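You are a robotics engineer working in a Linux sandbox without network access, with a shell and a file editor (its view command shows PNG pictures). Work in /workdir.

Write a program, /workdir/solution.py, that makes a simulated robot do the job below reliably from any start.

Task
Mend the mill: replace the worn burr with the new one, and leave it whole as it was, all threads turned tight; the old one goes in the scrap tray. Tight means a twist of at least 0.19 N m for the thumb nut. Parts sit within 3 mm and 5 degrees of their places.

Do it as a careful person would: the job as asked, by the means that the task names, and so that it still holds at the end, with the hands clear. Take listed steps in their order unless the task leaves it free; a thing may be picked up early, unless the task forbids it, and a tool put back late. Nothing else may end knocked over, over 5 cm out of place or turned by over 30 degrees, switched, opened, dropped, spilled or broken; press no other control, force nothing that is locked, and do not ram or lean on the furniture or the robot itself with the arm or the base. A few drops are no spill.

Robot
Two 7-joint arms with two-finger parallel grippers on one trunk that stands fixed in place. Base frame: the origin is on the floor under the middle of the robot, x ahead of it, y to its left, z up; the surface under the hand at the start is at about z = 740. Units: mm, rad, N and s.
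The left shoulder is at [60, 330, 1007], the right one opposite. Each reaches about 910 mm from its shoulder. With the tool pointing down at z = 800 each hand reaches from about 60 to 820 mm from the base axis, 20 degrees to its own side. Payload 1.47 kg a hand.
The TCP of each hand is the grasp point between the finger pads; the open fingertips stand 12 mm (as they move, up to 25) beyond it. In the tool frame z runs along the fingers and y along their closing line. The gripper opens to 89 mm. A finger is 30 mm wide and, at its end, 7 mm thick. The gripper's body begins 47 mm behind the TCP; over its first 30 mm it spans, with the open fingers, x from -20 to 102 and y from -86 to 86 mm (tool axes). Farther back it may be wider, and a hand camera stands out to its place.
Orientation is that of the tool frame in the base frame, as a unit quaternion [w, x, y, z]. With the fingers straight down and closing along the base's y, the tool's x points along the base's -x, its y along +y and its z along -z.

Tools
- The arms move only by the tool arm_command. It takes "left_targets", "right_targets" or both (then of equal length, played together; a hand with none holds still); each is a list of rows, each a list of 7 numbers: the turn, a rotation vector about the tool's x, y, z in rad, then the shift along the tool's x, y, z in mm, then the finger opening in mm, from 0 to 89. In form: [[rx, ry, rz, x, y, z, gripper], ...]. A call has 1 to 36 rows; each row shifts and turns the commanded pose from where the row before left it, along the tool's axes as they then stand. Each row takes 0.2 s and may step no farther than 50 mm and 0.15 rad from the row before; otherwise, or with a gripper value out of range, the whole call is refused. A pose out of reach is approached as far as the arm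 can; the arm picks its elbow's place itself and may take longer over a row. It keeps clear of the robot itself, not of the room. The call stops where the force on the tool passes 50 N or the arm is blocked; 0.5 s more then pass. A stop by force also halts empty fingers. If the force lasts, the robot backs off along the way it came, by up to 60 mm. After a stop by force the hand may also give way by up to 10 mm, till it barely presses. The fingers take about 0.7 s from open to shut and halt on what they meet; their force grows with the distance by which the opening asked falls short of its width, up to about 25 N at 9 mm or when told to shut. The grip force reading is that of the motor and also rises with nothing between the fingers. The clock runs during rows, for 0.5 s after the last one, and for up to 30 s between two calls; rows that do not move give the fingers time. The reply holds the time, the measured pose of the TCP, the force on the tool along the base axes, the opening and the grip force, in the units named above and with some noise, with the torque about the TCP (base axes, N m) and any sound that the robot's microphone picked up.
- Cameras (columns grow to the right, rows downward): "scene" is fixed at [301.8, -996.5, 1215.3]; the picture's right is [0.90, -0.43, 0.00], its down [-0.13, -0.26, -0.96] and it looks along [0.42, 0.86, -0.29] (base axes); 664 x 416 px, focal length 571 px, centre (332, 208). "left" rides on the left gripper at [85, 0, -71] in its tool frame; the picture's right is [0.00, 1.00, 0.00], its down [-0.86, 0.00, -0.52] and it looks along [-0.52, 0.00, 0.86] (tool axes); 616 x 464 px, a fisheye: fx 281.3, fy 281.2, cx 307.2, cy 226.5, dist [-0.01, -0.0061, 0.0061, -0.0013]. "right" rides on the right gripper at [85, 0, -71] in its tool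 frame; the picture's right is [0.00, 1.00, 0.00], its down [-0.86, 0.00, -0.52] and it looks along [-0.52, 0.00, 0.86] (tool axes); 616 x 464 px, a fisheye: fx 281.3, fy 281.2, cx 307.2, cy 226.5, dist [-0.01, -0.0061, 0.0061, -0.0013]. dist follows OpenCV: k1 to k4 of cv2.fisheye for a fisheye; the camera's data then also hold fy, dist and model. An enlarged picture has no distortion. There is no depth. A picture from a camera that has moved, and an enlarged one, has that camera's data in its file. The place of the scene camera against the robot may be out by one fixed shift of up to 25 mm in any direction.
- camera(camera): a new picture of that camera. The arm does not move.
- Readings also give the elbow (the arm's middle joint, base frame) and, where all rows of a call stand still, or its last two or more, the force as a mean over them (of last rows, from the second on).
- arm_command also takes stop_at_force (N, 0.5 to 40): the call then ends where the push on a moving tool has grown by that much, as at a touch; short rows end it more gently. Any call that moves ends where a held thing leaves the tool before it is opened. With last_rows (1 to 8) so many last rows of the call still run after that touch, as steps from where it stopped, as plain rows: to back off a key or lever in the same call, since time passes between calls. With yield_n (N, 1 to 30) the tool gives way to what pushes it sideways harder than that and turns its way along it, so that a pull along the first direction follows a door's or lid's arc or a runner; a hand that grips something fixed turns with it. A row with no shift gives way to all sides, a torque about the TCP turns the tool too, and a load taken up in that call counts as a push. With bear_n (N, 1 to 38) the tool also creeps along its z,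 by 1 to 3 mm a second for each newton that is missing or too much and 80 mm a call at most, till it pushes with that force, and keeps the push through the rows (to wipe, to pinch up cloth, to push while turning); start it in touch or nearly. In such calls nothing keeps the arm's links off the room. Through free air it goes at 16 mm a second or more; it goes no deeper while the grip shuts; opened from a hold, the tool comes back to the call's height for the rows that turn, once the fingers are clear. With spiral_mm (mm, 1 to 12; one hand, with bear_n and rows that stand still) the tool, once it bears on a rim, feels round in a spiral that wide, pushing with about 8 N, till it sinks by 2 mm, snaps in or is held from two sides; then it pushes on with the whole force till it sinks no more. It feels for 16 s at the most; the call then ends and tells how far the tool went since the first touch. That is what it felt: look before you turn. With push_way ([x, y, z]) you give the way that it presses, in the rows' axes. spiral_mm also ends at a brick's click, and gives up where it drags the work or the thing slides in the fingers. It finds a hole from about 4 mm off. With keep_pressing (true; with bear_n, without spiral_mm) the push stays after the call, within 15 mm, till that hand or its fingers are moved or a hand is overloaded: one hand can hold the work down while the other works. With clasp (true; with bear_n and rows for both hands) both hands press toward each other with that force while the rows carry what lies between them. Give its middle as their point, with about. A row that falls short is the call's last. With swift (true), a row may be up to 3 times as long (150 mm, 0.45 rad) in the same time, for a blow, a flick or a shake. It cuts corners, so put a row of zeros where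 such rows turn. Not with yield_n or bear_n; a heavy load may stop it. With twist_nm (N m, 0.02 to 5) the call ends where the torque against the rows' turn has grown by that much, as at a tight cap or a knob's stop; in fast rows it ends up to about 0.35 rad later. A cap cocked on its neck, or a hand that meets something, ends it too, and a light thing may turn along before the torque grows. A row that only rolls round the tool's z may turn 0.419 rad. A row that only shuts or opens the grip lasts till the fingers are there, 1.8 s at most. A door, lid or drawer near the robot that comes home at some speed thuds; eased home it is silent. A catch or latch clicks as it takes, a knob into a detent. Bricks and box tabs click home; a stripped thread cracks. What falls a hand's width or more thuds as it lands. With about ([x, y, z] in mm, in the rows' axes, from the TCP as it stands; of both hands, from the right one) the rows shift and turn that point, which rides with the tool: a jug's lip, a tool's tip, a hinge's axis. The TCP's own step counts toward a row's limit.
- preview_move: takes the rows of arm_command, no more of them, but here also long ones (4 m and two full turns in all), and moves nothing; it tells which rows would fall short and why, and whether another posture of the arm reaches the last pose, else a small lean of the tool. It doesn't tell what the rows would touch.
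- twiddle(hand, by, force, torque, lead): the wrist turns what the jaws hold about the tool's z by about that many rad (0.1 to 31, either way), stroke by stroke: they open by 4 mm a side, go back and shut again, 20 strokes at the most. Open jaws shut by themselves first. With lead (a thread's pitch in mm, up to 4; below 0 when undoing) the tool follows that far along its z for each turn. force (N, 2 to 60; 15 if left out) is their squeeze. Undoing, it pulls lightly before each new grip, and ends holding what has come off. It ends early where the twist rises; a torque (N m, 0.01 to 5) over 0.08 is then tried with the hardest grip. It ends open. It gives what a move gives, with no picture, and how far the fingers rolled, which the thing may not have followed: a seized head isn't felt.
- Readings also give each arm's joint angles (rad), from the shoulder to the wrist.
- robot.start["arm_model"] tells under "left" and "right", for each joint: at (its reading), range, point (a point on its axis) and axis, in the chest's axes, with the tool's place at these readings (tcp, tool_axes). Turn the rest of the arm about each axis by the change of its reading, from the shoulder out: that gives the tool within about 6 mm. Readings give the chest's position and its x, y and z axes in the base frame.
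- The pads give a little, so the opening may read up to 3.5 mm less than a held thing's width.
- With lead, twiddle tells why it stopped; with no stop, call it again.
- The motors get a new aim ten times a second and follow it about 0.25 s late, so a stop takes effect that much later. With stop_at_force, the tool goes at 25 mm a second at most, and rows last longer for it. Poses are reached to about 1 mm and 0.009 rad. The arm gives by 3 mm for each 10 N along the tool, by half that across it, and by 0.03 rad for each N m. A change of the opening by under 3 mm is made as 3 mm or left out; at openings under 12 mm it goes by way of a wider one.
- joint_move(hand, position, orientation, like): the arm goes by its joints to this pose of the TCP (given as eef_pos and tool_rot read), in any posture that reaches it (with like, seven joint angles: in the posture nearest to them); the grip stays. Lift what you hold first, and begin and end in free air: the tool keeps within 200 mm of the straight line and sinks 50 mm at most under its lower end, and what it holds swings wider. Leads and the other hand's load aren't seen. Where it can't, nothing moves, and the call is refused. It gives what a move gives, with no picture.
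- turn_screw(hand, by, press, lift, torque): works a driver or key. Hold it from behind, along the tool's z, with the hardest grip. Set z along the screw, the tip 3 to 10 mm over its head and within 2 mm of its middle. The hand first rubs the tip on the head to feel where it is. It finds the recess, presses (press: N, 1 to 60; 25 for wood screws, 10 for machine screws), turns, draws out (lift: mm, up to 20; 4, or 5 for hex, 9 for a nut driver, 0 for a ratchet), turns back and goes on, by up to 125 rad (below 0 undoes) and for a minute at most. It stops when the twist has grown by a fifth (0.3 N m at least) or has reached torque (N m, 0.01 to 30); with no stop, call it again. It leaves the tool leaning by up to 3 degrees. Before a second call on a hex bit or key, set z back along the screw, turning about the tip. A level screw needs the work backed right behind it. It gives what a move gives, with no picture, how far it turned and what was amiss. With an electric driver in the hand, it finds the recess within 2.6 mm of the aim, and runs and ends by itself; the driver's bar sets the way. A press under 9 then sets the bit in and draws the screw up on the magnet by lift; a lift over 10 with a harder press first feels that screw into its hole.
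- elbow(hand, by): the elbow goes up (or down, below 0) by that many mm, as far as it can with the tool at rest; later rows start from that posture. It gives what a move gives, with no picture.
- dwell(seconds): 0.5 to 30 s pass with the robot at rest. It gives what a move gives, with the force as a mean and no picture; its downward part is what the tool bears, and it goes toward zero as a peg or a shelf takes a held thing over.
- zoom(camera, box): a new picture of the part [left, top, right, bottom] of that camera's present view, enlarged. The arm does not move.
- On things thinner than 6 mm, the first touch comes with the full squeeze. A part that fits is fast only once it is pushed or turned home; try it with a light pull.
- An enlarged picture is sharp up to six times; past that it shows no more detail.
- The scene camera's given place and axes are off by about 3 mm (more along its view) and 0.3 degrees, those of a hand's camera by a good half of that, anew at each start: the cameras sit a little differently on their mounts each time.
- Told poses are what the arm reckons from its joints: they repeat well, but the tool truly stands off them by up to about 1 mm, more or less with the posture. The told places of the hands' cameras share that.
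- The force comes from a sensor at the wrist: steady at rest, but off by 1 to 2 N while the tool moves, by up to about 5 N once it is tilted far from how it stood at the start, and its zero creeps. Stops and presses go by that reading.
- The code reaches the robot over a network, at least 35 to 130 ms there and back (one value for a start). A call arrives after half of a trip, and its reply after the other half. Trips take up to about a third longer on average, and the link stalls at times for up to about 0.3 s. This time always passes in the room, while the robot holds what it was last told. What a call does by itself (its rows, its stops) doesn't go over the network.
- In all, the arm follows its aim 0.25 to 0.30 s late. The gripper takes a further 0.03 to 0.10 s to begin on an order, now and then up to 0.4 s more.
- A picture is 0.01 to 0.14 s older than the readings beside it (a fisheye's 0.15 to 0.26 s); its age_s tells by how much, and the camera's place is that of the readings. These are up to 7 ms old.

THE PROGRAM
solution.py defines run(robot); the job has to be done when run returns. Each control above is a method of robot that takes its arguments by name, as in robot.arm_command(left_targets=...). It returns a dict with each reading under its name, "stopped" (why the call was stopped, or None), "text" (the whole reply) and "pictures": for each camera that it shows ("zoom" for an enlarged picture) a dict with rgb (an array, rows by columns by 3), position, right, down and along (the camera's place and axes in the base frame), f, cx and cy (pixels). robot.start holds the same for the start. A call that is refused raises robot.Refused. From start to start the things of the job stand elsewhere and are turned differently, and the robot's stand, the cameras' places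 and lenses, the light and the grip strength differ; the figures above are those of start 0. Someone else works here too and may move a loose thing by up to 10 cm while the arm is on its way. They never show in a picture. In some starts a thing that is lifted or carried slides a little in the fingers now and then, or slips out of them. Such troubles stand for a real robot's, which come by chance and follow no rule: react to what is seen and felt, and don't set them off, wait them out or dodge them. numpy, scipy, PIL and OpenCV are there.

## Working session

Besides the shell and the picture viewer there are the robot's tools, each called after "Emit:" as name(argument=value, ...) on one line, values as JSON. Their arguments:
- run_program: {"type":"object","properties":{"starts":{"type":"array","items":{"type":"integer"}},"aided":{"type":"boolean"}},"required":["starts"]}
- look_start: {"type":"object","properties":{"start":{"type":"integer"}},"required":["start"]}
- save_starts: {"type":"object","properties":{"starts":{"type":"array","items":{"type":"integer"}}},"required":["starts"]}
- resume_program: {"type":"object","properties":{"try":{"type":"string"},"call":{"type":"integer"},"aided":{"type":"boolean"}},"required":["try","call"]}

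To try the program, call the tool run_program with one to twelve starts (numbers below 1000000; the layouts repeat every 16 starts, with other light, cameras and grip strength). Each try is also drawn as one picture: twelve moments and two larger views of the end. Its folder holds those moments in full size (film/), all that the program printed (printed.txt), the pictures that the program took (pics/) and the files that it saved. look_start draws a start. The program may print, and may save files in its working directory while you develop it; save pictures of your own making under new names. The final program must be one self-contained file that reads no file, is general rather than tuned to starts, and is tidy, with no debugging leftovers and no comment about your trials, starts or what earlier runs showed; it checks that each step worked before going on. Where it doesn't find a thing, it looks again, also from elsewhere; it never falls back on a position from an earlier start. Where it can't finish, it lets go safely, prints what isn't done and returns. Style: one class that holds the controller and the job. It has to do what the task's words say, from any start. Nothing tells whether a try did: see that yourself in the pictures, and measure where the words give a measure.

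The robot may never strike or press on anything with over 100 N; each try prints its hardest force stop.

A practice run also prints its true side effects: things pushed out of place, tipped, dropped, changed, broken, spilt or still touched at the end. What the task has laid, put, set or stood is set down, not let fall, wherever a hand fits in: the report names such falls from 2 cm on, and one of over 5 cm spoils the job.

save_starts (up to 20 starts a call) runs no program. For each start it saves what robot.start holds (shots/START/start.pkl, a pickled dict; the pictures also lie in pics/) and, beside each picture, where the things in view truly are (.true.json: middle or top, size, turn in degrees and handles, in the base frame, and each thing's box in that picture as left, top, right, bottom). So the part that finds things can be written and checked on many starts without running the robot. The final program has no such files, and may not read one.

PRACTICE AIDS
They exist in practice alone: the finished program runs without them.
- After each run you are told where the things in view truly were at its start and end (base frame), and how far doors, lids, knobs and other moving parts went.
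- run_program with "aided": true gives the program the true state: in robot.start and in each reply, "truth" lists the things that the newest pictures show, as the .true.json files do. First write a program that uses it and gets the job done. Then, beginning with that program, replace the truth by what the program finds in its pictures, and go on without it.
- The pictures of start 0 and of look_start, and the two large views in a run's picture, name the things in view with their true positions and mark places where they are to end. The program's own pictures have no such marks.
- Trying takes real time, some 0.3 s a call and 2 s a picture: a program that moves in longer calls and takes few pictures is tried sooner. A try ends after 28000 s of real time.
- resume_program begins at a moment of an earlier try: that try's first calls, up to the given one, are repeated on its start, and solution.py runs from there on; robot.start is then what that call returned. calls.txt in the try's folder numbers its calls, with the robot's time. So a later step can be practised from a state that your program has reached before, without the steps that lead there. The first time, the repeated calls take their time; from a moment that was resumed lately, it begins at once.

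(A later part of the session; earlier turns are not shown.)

```bash
cd /workdir; n=$(grep -n "the new burr is not in the fingers" runs/045_start2/log.txt | head -1 | cut -d: -f1); sed -n "$((n-6)),$((n+62))p" runs/045_start2/log.txt | grep -v could_lie | cut -c1-200; echo ...; grep -n -B14 -A6 "MOVED worn burr" runs/045_start2/log.txt | cut -c1-200
```

```text
 387.3 PLAN right no 0 heading -110 lean 10 twist 0.86 [736.1 -72.2 799.7]
 394.5    34 find new burr span 12 score 0.75 at [737.1 -69.  740. ] tilt 0 d [ 0.3 -0.3  0. ] [ 0.  0. -0.] err [1.1 1.  0. ] yaw -176.0 tilt 0
 394.5 PLAN right no 0 heading -110 lean 10 twist 0.86 [735.8 -72.5 799.7]
 403.4 TOOK new burr r p [735.6 -72.6 814.6] ln 10 tw 0.86 F [-0.2 -0.1 -2.8] T 0.0 o 21.7 q [ 0.2  1.   0.2  1.  -0.   1.  -0.9]
 405.2 SLID new burr [-3.8 -0.5 36.5] [-19.6 -38.3 172.6] tilt 15 [702.0, -49.0, 768.0] r p [733.9 -72.4 941.4] ln 10 tw 0.86 F [-0.2 -0.1 -0.3] T 0.0 o 0.0 q [ 0.2  1.   0.2  0.7 -0.   1.4 -0.9]
 405.2 STOP stopped in row 5 (right hand): the held thing left the tool; the commanded pose is now the measured one r p [733.9 -72.4 941.4] ln 10 tw 0.86 F [-0.2 -0.1 -0.3] T 0.0 o 0.0 q [ 0.2  1.   0
Trying again: the new burr is not in the fingers.
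 405.2 RECOVER r p [733.9 -72.4 941.4] ln 10 tw 0.86 F [-0.2 -0.1 -0.3] T 0.0 o 0.0 q [ 0.2  1.   0.2  0.7 -0.   1.4 -0.9]
 413.7    35 find_around new burr span 130 score 0.62 at [709.  -48.6 740. ] tilt 0 d [-20.4 -26.2   0. ] [ 0.  0. -0.] err [7.  0.4 2. ] yaw 148.0 tilt 15
 413.7    36 find new burr span 3 score 0.53 at [709.5 -48.9 740. ] tilt 0 d [ 0. -0.  0.] [0. 0. 0.] err [7.5 0.1 2. ] yaw 148.0 tilt 15 alt 0:0.53 110:0.36
 413.7    37 find new burr span 3 score 0.53 at [709.5 -48.9 740. ] tilt 0 d [-0.1  0.1  0. ] [0. 0. 0.] err [7.5 0.1 2. ] yaw 148.0 tilt 15 alt 0:0.54 110:0.19
 428.8    38 find_around new burr span 130 score 0.58 at [708.8 -47.7 740. ] tilt 0 d [-122.4   67.5    0. ] [ 0.  0. -0.] err [6.8 1.3 2. ] yaw 148.0 tilt 15
 428.8    39 find new burr span 3 score 0.50 at [709.4 -47.5 740. ] tilt 0 d [ 0.  -0.1  0. ] [ 0.  0. -0.] err [7.4 1.5 2. ] yaw 148.0 tilt 15 alt 0:0.52 110:0.32
 428.8    40 find new burr span 3 score 0.37 at [ 628.3 -185.5  740. ] tilt 0 d [ 0.1 -0.3  0. ] [0. 0. 0.] err [ -73.7 -136.5    2. ] yaw 148.0 tilt 15 alt 0:0.37 110:0.38
 442.8    41 find_around new burr span 130 score 0.60 at [709.3 -48.3 740. ] tilt 0 d [-20.7 -25.9   0. ] [ 0.  0. -0.] err [7.3 0.7 2. ] yaw 148.0 tilt 15
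 442.8    42 find new burr span 3 score 0.54 at [709.6 -48.6 740. ] tilt 0 d [-0.  0.  0.] [0. 0. 0.] err [7.6 0.4 2. ] yaw 148.0 tilt 15 alt 0:0.54 110:0.35
 442.8    43 find new burr span 8 score 0.30 at [ 859.7 -115.8  753.2] tilt 92 d [7.5 4.  0.9] [  4.8 -10.2   1. ] err [157.7 -66.8  15.2] yaw 148.0 tilt 15 alt 0:0.24 100:0.30 110:0.36
 442.8    44 find new burr span 3 score 0.53 at [709.8 -48.6 740. ] tilt 0 d [-0.1  0.   0. ] [0. 0. 0.] err [7.8 0.4 2. ] yaw 148.0 tilt 15 alt 0:0.54 110:0.19
 462.2    45 find_around new burr span 130 score 0.55 at [708.5 -47.7 740. ] tilt 0 d [ -77.7 -116.     0. ] [ 0.  0. -0.] err [6.5 1.3 2. ] yaw 148.0 tilt 15
 462.2    46 find new burr span 3 score 0.59 at [709.2 -48.1 740. ] tilt 0 d [0. 0. 0.] [0. 0. 0.] err [7.2 0.9 2. ] yaw 148.0 tilt 15 alt 0:0.60 110:0.28
 462.2    47 find new burr span 3 score 0.60 at [709.2 -48.1 740. ] tilt 0 d [-0.  -0.2  0. ] [0. 0. 0.] err [7.2 0.9 2. ] yaw 148.0 tilt 15 alt 0:0.60 110:0.20
 476.9    48 find_around new burr span 130 score 0.49 at [ 946.1 -318.4  740. ] tilt 0 d [ 35.7 122.    0. ] [ 0.  0. -0.] err [ 244.1 -269.4    2. ] yaw 148.0 tilt 15
 476.9    49 find new burr span 3 score 0.35 at [ 947.5 -318.2  740. ] tilt 0 d [-0.   0.2  0. ] [ 0.  0. -0.] err [ 245.5 -269.2    2. ] yaw 148.0 tilt 15 alt 0:0.35 110:0.42
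 486.3    50 find_around new burr span 130 score 0.71 at [484.1 -97.4 740. ] tilt 0 d [-64.1 -89.6   0. ] [ 0.  0. -0.] err [-217.9  -48.4    2. ] yaw 148.0 tilt 15
 486.3    51 find new burr span 3 score 0.44 at [483.8 -97.8 740. ] tilt 0 d [-0.1 -0.2  0. ] [ 0.  0. -0.] err [-218.2  -48.8    2. ] yaw 148.0 tilt 15 alt 0:0.46 110:0.26
 486.3    52 find new burr span 3 score 0.38 at [ 619.4 -185.1  740. ] tilt 0 d [-0.6 -0.2  0. ] [0. 0. 0.] err [ -82.6 -136.1    2. ] yaw 148.0 tilt 15 alt 0:0.40 110:0.36
 502.6    53 find_around new burr span 130 score 0.23 at [ 175.2 -520.5  740. ] tilt 0 d [111.5 -32.7   0. ] [ 0.  0. -0.] err [-526.8 -471.5    2. ] yaw 148.0 tilt 15
 502.6    54 find new burr span 8 score 0.25 at [ 161.8 -553.3  760.1] tilt 98 d [ 0.9 -1.5  2.7] [ 7.5 -4.9  1.7] err [-540.2 -504.3   22.1] yaw 148.0 tilt 15 alt 0:0.18 100:0.25 110:0.22
 515.1    55 find_around new burr span 130 score 0.38 at [ 878.3 -507.   740. ] tilt 0 d [-127.4   23.3    0. ] [ 0.  0. -0.] err [ 176.3 -458.     2. ] yaw 148.0 tilt 15
 515.1    56 find new burr span 8 score 0.30 at [ 866.4 -462.9  762. ] tilt 105 d [1.6 0.9 0.1] [ 0.4 -0.3  0.1] err [ 164.4 -413.9   24. ] yaw 148.0 tilt 15 alt 0:0.23 110:0.35
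 515.1    57 find new burr span 8 score 0.45 at [ 853.5 -533.3  760.1] tilt 95 d [-4.4 -7.1 -0.2] [ 1.1 -0.8  0.1] err [ 151.5 -484.3   22.1] yaw 148.0 tilt 15 alt 0:0.16 100:0.45 110:0.28
 531.0    58 find_around new burr span 130 score 0.35 at [ 346.9 -680.3  740. ] tilt 0 d [ 48.8 -81.    0. ] [ 0.  0. -0.] err [-355.1 -631.3    2. ] yaw 148.0 tilt 15
 531.0    59 find new burr span 8 score 0.28 at [ 333.8 -698.4  766.9] tilt 107 d [-0.5 -1.7  0.4] [ 0.7 -2.6  0.3] err [-368.2 -649.4   28.9] yaw 148.0 tilt 15 alt 0:0.26 110:0.32
 542.2    60 find_around new burr span 130 score 0.23 at [ 150.7 -464.2  740. ] tilt 0 d [-17.4 -51.6   0. ] [ 0.  0. -0.] err [-551.3 -415.2    2. ] yaw 148.0 tilt 15
 542.2    61 find new burr span 8 score 0.36 at [ 159.4 -480.9  762.3] tilt 104 d [0.  8.  0.2] [ 0.6 -0.3  0.2] err [-542.6 -431.9   24.3] yaw 148.0 tilt 15 alt 0:0.20 100:0.36 110:0.46
 554.8    62 find_around new burr span 130 score 0.22 at [ 789.8 -678.7  740. ] tilt 0 d [48.5 84.5  0. ] [ 0.  0. -0.] err [  87.8 -629.7    2. ] yaw 148.0 tilt 15
 554.8    63 find new burr span 8 score 0.29 at [ 833.7 -669.8  773.6] tilt 113 d [-3.9 -1.9  0. ] [ 0.1 -1.3  0. ] err [ 131.7 -620.8   35.6] yaw 148.0 tilt 15 alt 0:0.20 110:0.42
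 567.5    64 find_around new burr span 130 score 0.22 at [ 124.2 -485.4  740. ] tilt 0 d [ 125.9 -129.2    0. ] [ 0.  0. -0.] err [-577.8 -436.4    2. ] yaw 148.0 tilt 15
 567.5    65 find new burr span 3 score 0.19 at [ 119.4 -486.3  740. ] tilt 0 d [-0. -0.  0.] [0. 0. 0.] err [-582.6 -437.3    2. ] yaw 148.0 tilt 15 alt 0:0.19 110:0.25
 577.6    66 find_around new burr span 130 score 0.68 at [475.1 -97.7 740. ] tilt 0 d [-70.7   3.8   0. ] [ 0.  0. -0.] err [-226.9  -48.7    2. ] yaw 148.0 tilt 15
 577.6    67 find new burr span 3 score 0.50 at [475.4 -98.3 740. ] tilt 0 d [ 0. -0.  0.] [0. 0. 0.] err [-226.6  -49.3    2. ] yaw 148.0 tilt 15 alt 0:0.50 110:0.21
 589.0    68 find_around new burr span 130 score 0.57 at [ 963.3 -489.   740. ] tilt 0 d [-54.8  88.7   0. ] [ 0.  0. -0.] err [ 261.3 -440.     2. ] yaw 148.0 tilt 15
 589.0    69 find new burr span 3 score 0.46 at [ 964.2 -489.4  740. ] tilt 0 d [-0. -0.  0.] [ 0.  0. -0.] err [ 262.2 -440.4    2. ] yaw 148.0 tilt 15 alt 0:0.46 110:0.40
 589.0    70 find new burr span 8 score 0.26 at [ 861.  -479.7  760.2] tilt 102 d [0.9 0.4 0.3] [ 0. -0.  0.] err [ 159.  -430.7   22.2] yaw 148.0 tilt 15 alt 0:0.18 100:0.26 110:0.30
 606.5    71 find_around new burr span 130 score 0.32 at [ 229.  -680.4  740. ] tilt 0 d [86.7 17.5  0. ] [ 0.  0. -0.] err [-473.  -631.4    2. ] yaw 148.0 tilt 15
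 606.5    72 find new burr span 8 score 0.38 at [ 227.4 -697.8  765. ] tilt 113 d [ 4.3  2.  -0.6] [4.1 0.8 1.7] err [-474.6 -648.8   27. ] yaw 148.0 tilt 15 alt 0:0.19 110:0.47
 619.1    73 find_around new burr span 130 score 0.30 at [ 558.1 -678.6  740. ] tilt 0 d [ 45.2 -81.7   0. ] [ 0.  0. -0.] err [-143.9 -629.6    2. ] yaw 148.0 tilt 15
 619.1    74 find new burr span 8 score 0.28 at [ 520.9 -666.1  757.4] tilt 100 d [1.8 0.3 1.9] [ 6.4 -0.2  1.2] err [-181.1 -617.1   19.4] yaw 148.0 tilt 15 alt 0:0.22 100:0.28 110:0.34
 629.7    75 find_around new burr span 130 score 0.27 at [ 364.7 -680.6  740. ] tilt 0 d [  70.4 -119.     0. ] [ 0.  0. -0.] err [-337.3 -631.6    2. ] yaw 148.0 tilt 15
 629.7    76 find new burr span 8 score 0.30 at [ 367.  -687.8  766.9] tilt 105 d [-6.1  3.3 -0.3] [2.2 2.4 0.5] err [-335.  -638.8   28.9] yaw 148.0 tilt 15 alt 0:0.22 100:0.30 110:0.42
 643.2    77 find_around new burr span 130 score 0.15 at [181.4 195.  740. ] tilt 0 d [-121.3  -69.8    0. ] [ 0.  0. -0.] err [-520.6  244.     2. ] yaw 148.0 tilt 15
 649.5    78 find_around new burr span 130 score 0.33 at [ 625.4 -204.8  740. ] tilt 0 d [-75.   -6.5   0. ] [ 0.  0. -0.] err [ -76.6 -155.8    2. ] yaw 148.0 tilt 15
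 649.5    79 find new burr span 3 score 0.23 at [ 621.2 -203.8  740. ] tilt 0 d [-0.2 -1.1  0. ] [ 0.  0. -0.] err [ -80.8 -154.8    2. ] yaw 148.0 tilt 15 alt 0:0.24 110:0.34
 649.5    80 find new burr span 3 score 0.22 at [ 633.7 -196.5  740. ] tilt 0 d [-2.7 -2.3  0. ] [0. 0. 0.] err [ -68.3 -147.5    2. ] yaw 148.0 tilt 15 alt 0:0.22 110:0.33
 665.7    81 find_around new burr span 130 score 0.15 at [183.9  43.8 740. ] tilt 0 d [-80.1 -65.5   0. ] [ 0.  0. -0.] err [-518.1   92.8    2. ] yaw 148.0 tilt 15
 673.3    82 find_around new burr span 130 score 0.49 at [ 878.  -434.2  740. ] tilt 0 d [33.7 58.6  0. ] [ 0.  0. -0.] err [ 176.  -385.2    2. ] yaw 148.0 tilt 15
 673.3    83 find new burr span 3 score 0.34 at [ 871.9 -431.3  740. ] tilt 0 d [-0.  -0.3  0. ] [0. 0. 0.] err [ 169.9 -382.3    2. ] yaw 148.0 tilt 15 alt 0:0.34 110:0.48
 682.2    84 find_around new burr span 130 score 0.36 at [ 630.  -190.3  740. ] tilt 0 d [-44.4 -26.1   0. ] [ 0.  0. -0.] err [ -72.  -141.3    2. ] yaw 148.0 tilt 15
 682.2    85 find new burr span 3 score 0.27 at [ 630.5 -190.7  740. ] tilt 0 d [1.3 1.4 0. ] [ 0.  0. -0.] err [ -71.5 -141.7    2. ] yaw 148.0 tilt 15 alt 0:0.27 110:0.31
 682.2    86 find new burr span 3 score 0.10 at [ 591.2 -249.6  740. ] tilt 0 d [2.9 3.  0. ] [ 0.  0. -0.] err [-110.8 -200.6    2. ] yaw 148.0 tilt 15 alt 0:0.11 110:0.24
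...
185- 841.7    117 find new burr span 8 score 0.25 at [496.2 438.6 772.8] tilt 119 d [-7.6  3.2 -2.3] [ 4.6 11.2  1.4] err [-205.8  487.6   34.8] yaw 148.0 tilt 15 alt 0:0.13 110:0.25
186- 855.3    118 find_around new burr span 130 score 0.22 at [562.6 632.9 740. ] tilt 0 d [-35.4 -73.5   0. ] [ 0.  0. -0.] err [-139.4  681.9    2. ] yaw 148.0 tilt 15
187- 855.3    119 find new burr span 8 score 0.35 at [567.7 659.9 767.1] tilt 108 d [-1.4  0.2  0. ] [ 0.  -0.2  0. ] err [-134.3  708.9   29.1] yaw 148.0 tilt 15 alt 0:0.15 110:0.44
188- 865.4    120 find_around new burr span 130 score 0.49 at [480.7 399.1 740. ] tilt 0 d [ 0.6 72.8  0. ] [ 0.  0. -0.] err [-221.3  448.1    2. ] yaw 148.0 tilt 15
189- 865.4    121 find new burr span 3 score 0.42 at [480.6 399.4 740. ] tilt 0 d [-0. -0.  0.] [ 0.  0. -0.] err [-221.4  448.4    2. ] yaw 148.0 tilt 15 alt 0:0.42 110:0.40
190- 865.4    could_lie new burr [480.6 399.4] False 0
191- 865.4    122 find new burr span 8 score 0.26 at [495.7 439.6 767.6] tilt 118 d [ 1.8 -0.6  2.8] [0.1 2.6 0. ] err [-206.3  488.6   29.6] yaw 148.0 tilt 15 alt 0:0.11 110:0.23 120:0.26
192- 878.8    123 find_around new burr span 130 score 0.59 at [481.  398.3 740. ] tilt 0 d [83.1  3.3  0. ] [ 0.  0. -0.] err [-221.   447.3    2. ] yaw 148.0 tilt 15
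193- 878.8    124 find new burr span 3 score 0.35 at [480.3 398.5 740. ] tilt 0 d [0.3 0.1 0. ] [ 0.  0. -0.] err [-221.7  447.5    2. ] yaw 148.0 tilt 15 alt 0:0.46 110:0.22
194- 878.8    could_lie new burr [480.3 398.5] False 0
195- 878.8    125 find new burr span 8 score 0.31 at [497.1 439.4 776.6] tilt 128 d [-4.6 -2.2 -1.3] [ 1.1 11.2  0.5] err [-204.9  488.4   38.6] yaw 148.0 tilt 15 alt 0:0.09 110:0.27 120:0.31
196- 878.8 PLAN left no 0 heading 62 lean 12 twist -2.36 [515.4 474.4 768.6]
197- 893.8    126 find new burr span 8 score 0.31 at [497.  439.3 773.6] tilt 123 d [-0.2 -0.1 -0.3] [-0.3 -0.  -0.2] err [-205.   488.3   35.6] yaw 148.0 tilt 15 alt 0:0.08 110:0.25 120:0.31 130:0.30
198- 893.8 PLAN left no 0 heading -112 lean -10 twist 0.88 [512.2 477.5 768.2]
199: 919.9 MOVED worn burr [480.0, 398.0, 767.0] -> [473. 386. 767.] -88.0 0
200- 919.9 MOVED scrap [477.0, 398.0, 744.0] -> [470. 383. 744.] -74.0 None
201- 919.9 MOVED scrap tray [477.0, 398.0, 752.0] -> [470. 383. 752.] -74.0 0
202-Trying again: the new burr is not in the fingers.
203- 919.9 RECOVER l p [512.6 478.5 768.7] ln -10 tw 0.88 F [ 0.   0.5 -0.2] T 0.01 o 0.0 q [-0.2  0.4 -0.2  2.1  0.3  0.8  0.6]
204- 933.2    127 find_around new burr span 130 score 0.60 at [473.4 386.2 740. ] tilt 0 d [-59.2   2.9   0. ] [ 0.  0. -0.] err [-228.6  435.2    2. ] yaw 148.0 tilt 15
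205- 933.2    128 find new burr span 3 score 0.41 at [473.9 385.8 740. ] tilt 0 d [-0.1  0.1  0. ] [0. 0. 0.] err [-228.1  434.8    2. ] yaw 148.0 tilt 15 alt 0:0.41 110:0.25
```

```bash
cd /workdir && ls && cat mk.sh && wc -l src/*.py && cat src/head.py
```

```text
dev
log.txt
mk.sh
mki.sh
pics
runs
shots
show.py
solution.py
src
src_v1
src_v2
src_v3
src_v4
start0
#!/bin/bash
cd /workdir
if [ "$1" = final ]; then cat src/head.py src/job.py > solution.py; else cat src/head.py src/job.py dev/hook.py > solution.py; fi
python -c "import solution" && wc -l solution.py
  575 src/head.py
  717 src/job.py
 1292 total
"""Mends a hand mill: takes it apart, swaps the worn burr for the new one and builds it up again.

Poses are 4 x 4 matrices in the base frame (mm, rad). A part's pose lies at the middle of its foot, with z
along its bore. Parts are found, on the table and in the fingers, by fitting their edges to the hand cameras'
pictures. A LookupError means that a part is not where it should be, and the step is tried again;
a RuntimeError ends the job.
"""
from itertools import product
from types import SimpleNamespace

import cv2
import numpy as np
from scipy.optimize import least_squares
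from scipy.spatial.transform import Rotation

TABLE = 740.0
ABOVE_MILL = TABLE + 183
LOOKOUT = TABLE + 300
GRID = np.dstack([*np.mgrid[150:1050:5, -750:750:5], np.full((180, 300), TABLE)])
SIDE = {'left': 1, 'right': -1}
FINGERTIP = 25                  # how far the fingers end beyond the TCP
STROKE = 2.0                    # the wrist's roll to either side in turning the nut
PITCH = 1.0                     # of the nut's thread
THREAD_START = 6.0              # the height over its seat at which the nut meets the thread
STACK = ('worn burr', 'hopper', 'crank', 'thumb nut')

# Colours as log(R/G) and log(G/B) against the table's, each with its tolerance.
BARE = (0.0, 0.0, 0.11, 0.15)
BRASS = (0.24, 0.88, 0.22, 0.40)
BROWN = (0.31, 0.12, 0.16, 0.22)
STEEL = (-0.04, -0.07, 0.16, 0.25)
RED = (0.95, -0.08, 0.65, 0.25)

# The traits of a thing, with their usual values.
TRAITS = dict(
    colour=BARE,
    posts=(),                       # upright cylinders that enclose it: x, y, radius, height
    patch=(),                       # points that show the colour
    rings=(),                       # round edges seen from above: radius, height, half arc (below 0: far side), lobes
    lines=(),                       # straight edges
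    brim=(0, 0),                    # radius and height of a top that hides the edges under it
    bodies=(),                      # its round bodies: x, and the corners (radius, height) of a cut, anticlockwise
    heart=(0, 0, 0),                # the middle of what shows its colour
    spin=0.0,                       # how far it can turn about its bore before it looks the same
    seat=0.0,                       # the height of its foot on the mill
    play=(0.5, 0.5, 8, 0, 0),       # how far it may shift and tilt there
    slack=(9, 1.5, 9, 0, 0.35),     # how far it may shift and tilt in the fingers
    pinch=(0, 0, 0),                # where the pads meet it
    depth=0.0,                      # how far beyond the TCP that is
    roll=0.0,                       # the hand's sideways lean
    heading=np.pi / 2,              # the hand's usual yaw, toward its own side
    leans=(0,),                     # the forward leans of the hand that the hold allows, in degrees
    gap=48,                         # the opening that leaves it in view
    width=(20, 28),                 # the opening in a good hold
    rests=(),                       # the turns in which it can lie after a fall, in degrees
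    handle=(0, 0, 0),               # where the pads meet it then
    slants=(-20, -10, 0, 15, 30),   # the leans of the hand that take it deep enough there, in degrees
    sway=(-20, 62))                 # the leans that the hand may take to stand it up again, in degrees


def thing(kind=(), **traits):
    """The shape and look of a thing and how it is held; snug is the opening in which the fingers go round it."""
    part = SimpleNamespace(**{**TRAITS, **dict(kind), **traits})
    part.radius, part.extent = part.posts[0][2], max(x + radius for x, _, radius, _ in part.posts)
    part.snug = part.width[1] + 11
    return part


def cross(radius, height):
    return [(radius, 0, height), (-radius, 0, height), (0, radius, height), (0, -radius, height)]


BURR = dict(
    posts=[(0, 0, 24, 46)], patch=[*cross(8, 46), (0, 0, 12)],
    rings=[(5.35, 46, 180), (10.15, 46, 180), (11, 45, 90), (23.6, 1.5, 85)],
    bodies=[(0, [(5.35, 0), (23, 0), (24, 5.5), (12.8, 29.5), (11, 29.5), (11, 45.5), (5.35, 46)])],
    seat=65, play=(0.5, 0.5, 1, 0, 0), pinch=(0, 0, 39), depth=21, leans=(0, 10, 20, 30), gap=52, width=(17, 26),
    rests=[(0, 107, 0)], handle=(0, 0, 45), slants=(-10, 0, 12), heart=(0, 0, 20))
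HOPPER = dict(
    colour=BRASS, posts=[(0, 0, 46, 60)], patch=cross(30, 50), brim=(45.5, 60),
    rings=[(46, 60, 180), (44.5, 60, 180), (44.5, 56.3, -80), (46, 56, 60), (37, 8, 60), (37, 12, 90), (28, 14, 60)],
    bodies=[(0, [(25, 0), (29, 0), (29, 8), (37, 8), (37, 12), (28, 14), (46, 56), (46, 60), (44.5, 60)])],
    seat=69, play=(8, 8, 0, 0, 0), slack=(8, 8, 8, 0.2, 0.2), pinch=(0, 43, 58), depth=3,
    roll=np.radians(38), heading=np.radians(170), gap=26, width=(4, 13),
    rests=[(79, 0, 0), (180, 0, 0)], handle=(0, 0, 30), heart=(0, 0, 30))
ARM = dict(
    colour=BROWN, posts=[(0, 0, 12, 14), (43, 0, 20, 6), (86, 0, 12, 38)],
    patch=[(86, 0, 14), (86, 0, 20), (86, 0, 26)], spin=np.pi, seat=143, pinch=(0, 0, 8))
ARM_EDGES = [((20, 7, 5.5), (72, 7, 5.5)), ((20, -7, 5.5), (72, -7, 5.5))]
PARTS = {
    'mill': thing(
        colour=BRASS, patch=cross(30, 119), pinch=(0, 0, 140),
        posts=[(0, 0, 62, 9), (0, 0, 52, 76), (0, 0, 5, 169), *product((-40, 40), (-40, 40), [25], [11])],
        rings=[(46, 129, 180), (44.5, 129, 180), (44.5, 125.3, -70), (3.35, 174, 180), (12.2, 174, -100)]),
    'scrap tray': thing(colour=RED, posts=[(0, 0, 85, 25)]),
    'thumb nut': thing(
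        colour=BRASS, posts=[(0, 0, 13, 17)], patch=cross(8, 15),
        rings=[(3.35, 17, 180), (12.12, 17, 180, 0.35), (12.6, 5.7, 70, 0.35)],
        bodies=[(0, [(3.35, 0), (8, 0), (8, 5), (12.7, 5.3), (12.7, 17), (3.35, 17)])],
        spin=0.3, seat=157, play=(0.5, 0.5, 12, 0, 0), pinch=(0, 0, 11), depth=16,
        rests=[(0, 47, 0), (0, 90, 0), (0, 180, 0)], handle=(0, 0, 11), heart=(0, 0, 11)),
    'crank': thing(
        ARM,
        rings=[(4.9, 14, 125), (11.8, 14, 180), (11.8, 0.1, 70)], lines=[*ARM_EDGES, ((3.3, -2.8, 14), (3.3, 2.8, 14))],
        bodies=[(0, [(4.9, 0), (11.8, 0), (11.8, 14), (4.9, 14)]),
                (86, [(0, 6), (7, 6), (7.5, 13), (12, 24), (12, 33), (10.5, 36.5), (7, 38), (0, 38)])],
        play=(1.2, 1.2, 14, 0, 0.1), depth=18.5,
        rests=[(82, 0, 0), (-82, 0, 0)], handle=(86, 0, 27), heart=(86, 0, 27)),
    'crank arm': thing(ARM, lines=ARM_EDGES, play=(0, 0, 0, 0, 0)),
    'hopper': thing(HOPPER),
    'worn burr': thing(BURR, colour=BROWN),
    'new burr': thing(BURR, colour=STEEL),
}
FALLEN_SCRAP = thing(BURR, colour=BROWN, sway=(0, 0))
UPTURNED_HOPPER = thing(HOPPER, handle=(0, 0, 10), depth=5, roll=0.0, gap=89, width=(66, 78))


# Poses

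inverse = np.linalg.inv
norm = np.linalg.norm


def frame(position=(0, 0, 0), turn=(0, 0, 0)):
    pose = np.eye(4)
    pose[:3, :3] = Rotation.from_rotvec(turn).as_matrix()
    pose[:3, 3] = position
    return pose


DOWN = frame(turn=(0, np.pi, 0))
BACK = frame((0, 0, -55))


def standing(xy, z, yaw=0.0):
    return frame((xy[0], xy[1], z), (0, 0, yaw))


def raised(pose, by):
    return frame((0, 0, by)) @ pose


def at_height(pose, z):
    return raised(pose, z - pose[2, 3])


def carried(pose, points):
    return np.asarray(points, float) @ pose[:3, :3].T + pose[:3, 3]


def apart(pose, other):
    return norm((pose - other)[:2, 3])


def around(point, radius):
    """The cells of the table's grid that lie within a radius of a point."""
    return norm(GRID[..., :2] - point[:2], axis=-1) < radius


def turn_of(pose):
    return Rotation.from_matrix(pose[:3, :3]).as_rotvec()


def yaw_of(pose):
    return np.arctan2(-pose[0, 1], pose[1, 1])


def lean_of(tool):
    """How far the fingers lean from straight down toward the camera's side."""
    return np.arctan2(tool[2, 0], -tool[2, 2])


def wrapped(angle):
    return (angle + np.pi) % (2 * np.pi) - np.pi


def tipped(place):
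    return place[2, 2] < 0.94


def lying(place):
    return abs(place[2, 2]) < 0.94


def on_mill(place):
    return place[2, 3] > TABLE + 45 and not tipped(place)


# Shapes

def circle(radius, height, angle):
    return np.stack(np.broadcast_arrays(radius * np.cos(angle), radius * np.sin(angle), height), -1)


def line(start, end):
    """Points along a line, each with a close neighbour: shape (2, n, 3)."""
    run = np.subtract(end, start)
    shares = np.linspace(0, 1, int(4 + norm(run) / 4)) + [[0], [0.002]]
    return start + shares[..., None] * run


def skin(part):
    """Points all over a part."""
    angle = np.radians(np.arange(0, 360, 45))
    return np.vstack([circle(*corner, angle) + (x, 0, 0) for x, cut in part.bodies for corner in cut]
                     + [line(*ends)[0, ::4] for ends in part.lines])


def inside(part, points):
    """Which points lie within the round bodies of a part."""
    within = np.zeros(points.shape[:-1], bool)
    for x, cut in part.bodies:
        radius, z = np.hypot(points[..., 0] - x, points[..., 1]), points[..., 2]
        for (r0, z0), (r1, z1) in zip(cut, cut[1:] + cut[:1]):
            within ^= ((z0 > z) != (z1 > z)) & (radius + 0.1 < r0 + (r1 - r0) * (z - z0) / (z1 - z0 or 1))
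    return within


def resting(part, place, floor=TABLE):
    return raised(place, floor - carried(place, skin(part))[:, 2].min())


def resting_poses(part, xy):
    """The poses, in steps of 30 degrees, in which a part may have come to rest with its heart over a point."""
    for rest in [(0, 0, 0), *part.rests]:
        turned = frame(turn=np.radians(rest)) @ frame(np.negative(part.heart))
        for yaw in range(0, 360, 30 if lying(turned) or part.lines else 360):
            yield resting(part, standing(xy, 0, np.radians(yaw)) @ turned)


def level_axes(part, place):
    """Level axes at the point where a part is taken; a lying part's bore lies over their x."""
    *xy, z = carried(place, part.handle if tipped(place) else (0, 0, part.pinch[2]))
    return standing(xy, z, np.arctan2(place[1, 2], place[0, 2]) if lying(place) else yaw_of(place))


def hand_shape(opening):
    """Balls (x, y, z, radius) in the tool frame that stand for the fingers, the gripper's body and the wrist."""
    tips = [(x, side * (opening / 2 + 4), 20, 5) for x in (-10, 0, 10) for side in (-1, 1)]
    knuckles = [(0, side * (opening / 2 + 18), -30, 18) for side in (-1, 1)]
    body = [(x, y, z, 20) for z in (-67, -120, -180) for x in range(14 + z // 4, 100, 28) for y in (-50, -17, 17, 50)]
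    return np.array(tips + knuckles + body + [(0, 0, -250, 55)], float)


def part_shape(part):
    return np.pad(skin(part), ((0, 0), (0, 1)))


def placed(pose, balls):
    return np.column_stack([carried(pose, balls[:, :3]), balls[:, 3]])


def distances(balls, posts):
    """How far each ball lies beside, and how far above, each post (x, y, top, radius)."""
    beside = norm(balls[:, None, :2] - posts[:, :2], axis=-1) - balls[:, 3:] - posts[:, 3]
    return beside, balls[:, 2:3] - balls[:, 3:] - posts[:, 2]


def room(pose, balls, posts):
    return np.maximum(*distances(placed(pose, balls), posts)).min(initial=np.inf)


# Pictures

def camera_frame(picture):
    axes = Rotation.from_matrix(np.column_stack([picture['right'], picture['down'], picture['along']]))
    return frame(picture['position'], axes.as_rotvec())


def project(view, points):
    """The pixels at which a view shows these points."""
    x, y, z = np.moveaxis((points - view['pose'][:3, 3]) @ view['pose'][:3, :3], -1, 0)
    if view.get('model') == 'fisheye':
        radius = np.hypot(x, y)
        angle = np.arctan2(radius, z)
        scale = angle * np.polyval([*view['dist'][::-1], 1], angle ** 2) / np.maximum(radius, 1e-9)
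    else:
        scale = 1 / np.maximum(z, 1e-3)
    return np.stack([view['cx'] + view['f'] * x * scale, view['cy'] + view.get('fy', view['f']) * y * scale], -1)


def sample(image, pixels):
    return cv2.remap(image, pixels.astype(np.float32), None, cv2.INTER_LINEAR)


def tints(rgb):
    level = np.log(cv2.GaussianBlur(rgb, (0, 0), 1.2).astype(np.float32) + 6)
    return level[..., :2] - level[..., 1:]


def likeness(view, colour):
    """For each pixel, from 0 to 1, how well it has this colour."""
    off = (tints(view['rgb']) - view['table'] - colour[:2]) / colour[2:]
    return np.exp(-(off ** 2).sum(-1) ** 2).astype(np.float32)


def edge_field(view, blur):
    """The colour gradient as a doubled-angle vector with its strength, so that light and dark sides count alike."""
    image = cv2.GaussianBlur(np.log(view['rgb'].astype(np.float32) + 25), (0, 0), blur)
    gx, gy = cv2.Sobel(image, -1, 1, 0) * blur / 8, cv2.Sobel(image, -1, 0, 1) * blur / 8
    return np.dstack([(gx * gx - gy * gy).sum(2), (2 * gx * gy).sum(2), (gx * gx + gy * gy).sum(2)])


def across(field, normals):
    """The part of sampled edge strength that lies across these normals."""
    nx, ny = normals[..., 0], normals[..., 1]
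    return field[..., 0] * (nx * nx - ny * ny) + field[..., 1] * 2 * nx * ny


def showing(field, pixels, normals):
    """How clearly, up to 1, an edge shows across each normal."""
    found = sample(field, pixels)
    return across(found, normals) / (found[..., 2] + 0.025 ** 2)


def square(size):
    return np.ones((size, size), np.uint8)


def largest_region(mask, narrowest):
    """The largest connected region of a mask, without what is narrower than so many cells."""
    opened = cv2.morphologyEx(np.uint8(mask), cv2.MORPH_OPEN, square(narrowest))
    labels = cv2.connectedComponents(opened, connectivity=4)[1]
    return labels == 1 + np.bincount(labels.ravel(), minlength=2)[1:].argmax()


def bare_cells(view):
    """The cells of the table's grid that a view shows plain and in the table's colour."""
    pixels = project(view, GRID)
    plain = sample(edge_field(view, 1.2), pixels)[..., 2] < 0.03 ** 2
    lit = sample(view['rgb'], pixels).max(-1) > 60
    return cv2.medianBlur(np.uint8(plain & lit & (sample(likeness(view, BARE), pixels) > 0.5)), 5) > 0


def small_things(view, colour, area):
    """The places of small things of this colour that lie on the table within an area of its grid."""
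    bare, eye = bare_cells(view), view['pose'][:3, 3]
    coloured = (sample(likeness(view, colour), project(view, GRID)) > 0.3) & area & ~bare
    count, labels = cv2.connectedComponents(cv2.morphologyEx(np.uint8(coloured), cv2.MORPH_CLOSE, square(3)))
    ground = largest_region(bare, 3)
    for blob in (np.uint8(labels == label) for label in range(1, count)):
        if 8 < blob.sum() < 400 and ground[cv2.dilate(blob, square(13)) > cv2.dilate(blob, square(7))].mean() > 0.3:
            shadow = GRID[blob > 0].mean(0)
            yield shadow + (eye - shadow) * 12 / (eye[2] - TABLE)


def top_edges(part, eye):
    """The round edges of an upright part that show from a point in its frame."""
    for radius, height, half, *lobe in part.rings:
        count = int(np.clip(np.sqrt(radius) * abs(half) / 18, 10, 48)) * (1 + len(lobe))
        angle = np.arctan2(eye[1], eye[0]) + np.pi * (half < 0) + np.radians(half) * np.linspace(-1, 1, count + 1)
        angle = (angle[1:] + angle[:-1]) / 2 + [[0], [0.01]]
        yield circle(radius + sum(lobe) * np.cos(18 * angle), height, angle)


def side_edges(part, eye):
    """The sharp corners and the silhouette of a part's round bodies, from any point in its frame."""
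    for x, cut in part.bodies:
        cut, toward, distance = np.array(cut, float), np.arctan2(eye[1], eye[0] - x), np.hypot(eye[1], eye[0] - x)
        runs = np.roll(cut, -1, 0) - cut
        normals = runs[:, ::-1] * [1, -1] / norm(runs, axis=1, keepdims=True)
        outward, needed = normals[:, 0] * distance, (normals * (cut - (0, eye[2]))).sum(1)
        for i, (radius, height) in enumerate(cut):
            angle = np.linspace(-np.pi, np.pi, int(8 * np.sqrt(radius)), endpoint=False)
            before, after = (outward[face] * np.cos(angle) > needed[face] for face in (i - 1, i))
            shown = (before != after) | before & (normals[i - 1] @ normals[i] < 0.6)
            yield circle(radius, height, toward + angle[shown] + [[0], [0.01]]) + (x, 0, 0)
            if abs(needed[i]) < outward[i] and runs[i, 1] > 3:
                for angle in toward + np.arccos(needed[i] / outward[i]) * np.array([-1, 1]):
                    yield line(*(circle(*cut[i] + share * runs[i], angle) + (x, 0, 0) for share in (0.15, 0.85)))


def outline(part, pose, view):
    """Points on those edges of a part that the view can show, each with a close neighbour: shape (2, n, 3)."""
    eye = carried(inverse(pose), view['pose'][:3, 3])
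    from_above = not tipped(pose) and eye[2] > np.hypot(*eye[:2]) / 2
    edges = top_edges if from_above else side_edges
    pairs = np.concatenate([*edges(part, eye), *(line(*ends) for ends in part.lines)], 1)
    points, rays = pairs[0], np.linspace(pairs[0], eye, 200)[1:]
    x, y, z = np.moveaxis(carried(inverse(view['tool']) @ pose, rays), -1, 0)
    y = abs(y) - view['opening'] / 2 - 1.5
    hidden = ((abs(x) < 13) & (z < 25) & (y > 0) & (y < 8 + (25 - z) / 2)).any(0)
    if from_above:
        radius, top = part.brim
        crossing = points + (eye - points) * (top - points[:, 2:]) / (eye[2] - points[:, 2:])
        hidden |= (points[:, 2] < top - 3.8) & (norm(crossing[:, :2], axis=1) < radius)
    else:
        hidden |= inside(part, rays).any(0)
    return pairs[:, ~hidden] if (~hidden).sum() > 20 else pairs


def shifted(points, axes, moves):
    """Points given in some axes, in the base frame after each small move (shift and turn) in those axes."""
    turns = Rotation.from_rotvec(moves[:, 3:]).as_matrix().transpose(0, 2, 1)
    return carried(axes, points[..., None, :, :] @ turns + moves[:, None, :3])


def traced(view, pairs):
    """Pixels and picture normals of pairs of neighbouring edge points."""
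    pixels, beside = project(view, pairs)
    normals = (beside - pixels)[..., ::-1] * [1, -1]
    return pixels, normals / (norm(normals, axis=-1, keepdims=True) + 1e-12)


def nearest_edges(field, pixels, normals, reach):
    """The strongest edge within reach of each pixel along its normal, and a weight for how clear it is."""
    steps = np.linspace(-reach, reach, 21)
    found = sample(field, pixels[:, None] + steps[:, None] * normals[:, None])
    strength = np.sqrt(np.maximum(0, across(found, normals[:, None])))
    before, here, after = strength[:, :-2], strength[:, 1:-1], strength[:, 2:]
    peaks = here * (here > before) * (here >= after)
    best = np.arange(len(pixels)), (peaks * np.exp(-(steps[1:-1] / reach) ** 2)).argmax(1)
    bend = np.minimum(before[best] - 2 * here[best] + after[best], -1e-9)
    offset = steps[1:-1][best[1]] + reach / 10 * np.clip((before[best] - after[best]) / (2 * bend), -0.5, 0.5)
    return pixels + offset[:, None] * normals, peaks[best] ** 2 / (found[:, 1:-1, 2][best] + 0.02 ** 2)


def fit_part(view, part, pose, span, axes=None):
    """Searches round a pose, by the span of three shifts and three turns in level axes, for the best fit of a part.

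    Gives that pose and its score: the share of the part's edges that show there, less if the colour is wrong.
    """
    span, axes = np.array(span, float), level_axes(part, pose) if axes is None else axes
    pairs, patch = (carried(inverse(axes) @ pose, points) for points in (outline(part, pose, view), part.patch))
    colour, random = likeness(view, part.colour), np.random.default_rng(0)
    scale = view['f'] / norm((axes - view['pose'])[:3, 3])
    fields = {blur: edge_field(view, max(0.9, blur * scale)) for blur in (1.4, 0.8, 0.4, 0.2)}
    probes = np.vstack([np.zeros(6), np.eye(6) * 1e-3])

    def score(moves, blur, every=1):
        edges = showing(fields[blur], *traced(view, shifted(pairs[:, ::every], axes, moves))).mean(1)
        tint = sample(colour, project(view, shifted(patch, axes, moves))).mean(1)
        return edges - np.maximum(0, 0.35 - tint)

    def settled(move, first):
        for blur, reach in ((0.8, 2.5), (0.4, 1.6), (0.4, 1.0), (0.2, 0.7), (0.2, 0.5), (0.2, 0.5))[first:]:
            pixels, normals = traced(view, shifted(pairs, axes, move + probes))
            found, weight = nearest_edges(fields[blur], pixels[0], normals[0], max(2.0, reach * scale))
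            miss = ((pixels - found) * normals[0]).sum(-1)
            weight = weight / np.hypot(1, miss[0] / max(1.0, blur * scale))
            slopes = (miss[1:] - miss[0]).T * 1e3 * span * weight[:, None]
            step = np.linalg.solve(slopes.T @ slopes + 4 * np.eye(6), slopes.T @ (miss[0] * weight))
            move = np.clip(move - span * step, -span, span)
        return move

    moves = random.uniform(-1, 1, (int(6000 + 1.5 * span[0] * span[1]), 6)) * span
    scores = np.concatenate([score(some, 1.4, 2) for some in np.array_split(moves, len(moves) // 3000)])
    close = moves[:4000] * random.uniform(0, 1, (4000, 1)) ** np.array([1, 1, 1, 1, 1, 0])
    seeds = [np.zeros(6), *close[np.argsort(-score(close, 0.4, 2))[:3]]]
    moves = np.repeat(moves[np.argsort(-scores)[:100]], 40, 0)
    moves = np.clip(moves + random.normal(size=moves.shape) * [1, 1, 1, 0.025, 0.025, 0.025], -span, span)
    moves[::2, 5] = random.uniform(-1, 1, len(moves) // 2) * span[5]
    moves = moves[np.argsort(-score(moves, 0.8, 2))]
    while len(moves) and len(seeds) < 22:
        seeds.append(moves[0])
        moves = moves[norm((moves - moves[0]) * [1, 1, 1, 30, 30, 30], axis=1) > 1.5]
    moves = np.array([settled(seed, first) for seed in seeds for first in (0, 3)])
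    scores = (score(moves, 0.2) + score(moves, 0.4)) / 2
    move = moves[scores.argmax()]
    return axes @ frame(move[:3], move[3:]) @ inverse(axes) @ pose, scores.max()


def weakest_side(view, part, pose):
    """The share of a part's edges that show in the direction in which the fewest do; low on mere straight lines."""
    pixels, normals = traced(view, carried(pose, outline(part, pose, view)))
    field = edge_field(view, max(0.9, 0.3 * view['f'] / norm((pose - view['pose'])[:3, 3])))
    weights = (normals @ circle(1, 0, np.radians(np.arange(0, 180, 15)))[:, :2].T) ** 2
    return (showing(field, pixels[None], normals) @ weights / weights.sum(0)).min()


def fit_at_rest(view, part, pose, span, prop=0):
    """Fits a part that rests on the mill, or on the table within span of a pose and propped up by at most prop."""
    play = part.play if on_mill(pose) else (span, span, prop, 0, (0.1 + prop / 50) * lying(pose))
    pose, score = fit_part(view, part, pose, (*play, 0.27 if tipped(pose) else part.spin))
    return pose, min(score, weakest_side(view, part, pose) + 0.05) if lying(pose) else score


def best(fits):
    return max(fits, key=lambda fit: fit[1])


# Arms

def to_hold(name, place):
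    """The part, as it is held when taken from this pose."""
    if name == 'worn burr' and lying(place):
        return FALLEN_SCRAP
    return UPTURNED_HOPPER if name == 'hopper' and place[2, 2] < -0.9 else PARTS[name]


def grip_on(part, lean=0.0):
    """The tool's pose in the frame of an upright part."""
    return frame(part.pinch) @ DOWN @ frame(turn=(part.roll, lean, 0)) @ frame((0, 0, -part.depth))


def grips(part, place):
    """Tool poses that take a part. A tipped one is taken by its upper wall, or else across its bore."""
    axes = level_axes(part, place)
    x, y, z = axes[:3, 3]
    two_ways = lying(place) or part.lines
    headings = yaw_of(axes) + np.array([0, np.pi]) if two_ways else np.radians(np.arange(0, 360, 10))
    if not tipped(place):
        for heading, lean in product(headings, np.radians(part.leans)):
            yield standing((x, y), place[2, 3], heading) @ grip_on(part, lean)
    elif part.roll:
        for turn in np.linspace(-0.6, 0.6, 5):
            yield place @ frame(turn=(0, 0, turn)) @ grip_on(part)
    else:
        for heading, lean in product(headings, np.radians(part.slants)):
            back = max(5, FINGERTIP + (TABLE + 1 + 15 * abs(np.sin(lean)) - z) / np.cos(lean))
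            tool = standing((x, y), z, heading) @ DOWN @ frame(turn=(0, lean, 0)) @ frame((0, 0, -back))
            pads = list(product((-14, 14), np.array([-0.5, 0.5]) * part.width[1], range(-20, FINGERTIP, 4)))
            if not inside(part, carried(inverse(place) @ tool, pads)).any():
                yield tool


def overlean(part, hold):
    """How much farther than it may the hand would have to lean to stand its load upright."""
    return lean_of(hold) - np.clip(lean_of(hold), *np.radians(part.sway))


def steps_along(way):
    return [inverse(here) @ there for here, there in zip(way, way[1:])]


def from_shoulder(hand, pose):
    return pose[:3, 3] - (60, SIDE[hand] * 330, 1007)


def bearing(hand, pose):
    x, y, _ = from_shoulder(hand, pose)
    return np.arctan2(y, x)


def heading_of(tool):
    return yaw_of(tool @ DOWN)


def twist_of(hand, tool):
    """How far the hand is rolled from the middle of its wrist's range."""
    return wrapped(heading_of(tool) - bearing(hand, tool) - np.pi)


def overreach(hand, tool):
    """By how much the arm is too short for a pose; below 0 it reaches."""
    offset, along = from_shoulder(hand, tool), tool[:3, 2]
    outward = np.cross((offset[1], -offset[0], 0), along)
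    return norm(offset - 247 * along - 76 * outward / norm(outward)) - 638


def strain(hand, tool):
    """A cost for a pose that is too far, too near, across the trunk or at the end of the wrist's roll."""
    return (10 * max(0, overreach(hand, tool)) + 3 * max(0, 300 - norm(from_shoulder(hand, tool)[:2]))
            + 1500 * max(0, -SIDE[hand] * bearing(hand, tool) - 1.05)
            + 200 * max(0, abs(twist_of(hand, tool)) - 2) + 2000 * max(0, abs(twist_of(hand, tool)) - 2.4))


def within_reach(hand, tool, stretch=0):
    """The pose, drawn toward the shoulder as far as the arm needs."""
    while (excess := overreach(hand, tool) - stretch) > 0:
        tool = frame(from_shoulder(hand, tool) * (-1, -1, 0) * (excess + 0.1) / 1500) @ tool
    return tool


def straight_way(hand, start, end, step):
    """Poses from start to end, rolling the way round that the wrist allows, and bent only to keep within reach."""
    swing = bearing(hand, end) + twist_of(hand, end) - bearing(hand, start) - twist_of(hand, start)
    lean = turn_of(inverse(start) @ frame(turn=(0, 0, -swing)) @ end)
    count = int(max(norm((end - start)[:3, 3]) / step, (abs(swing) + norm(lean)) / 0.145)) + 1
    poses = [start]
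    for share in np.linspace(0, 1, count + 1)[1:]:
        pose = frame(turn=(0, 0, swing * share)) @ start @ frame(turn=lean * share)
        pose[:3, 3] = (start + share * (end - start))[:3, 3]
        poses.append(within_reach(hand, pose, 5))
    return poses
```

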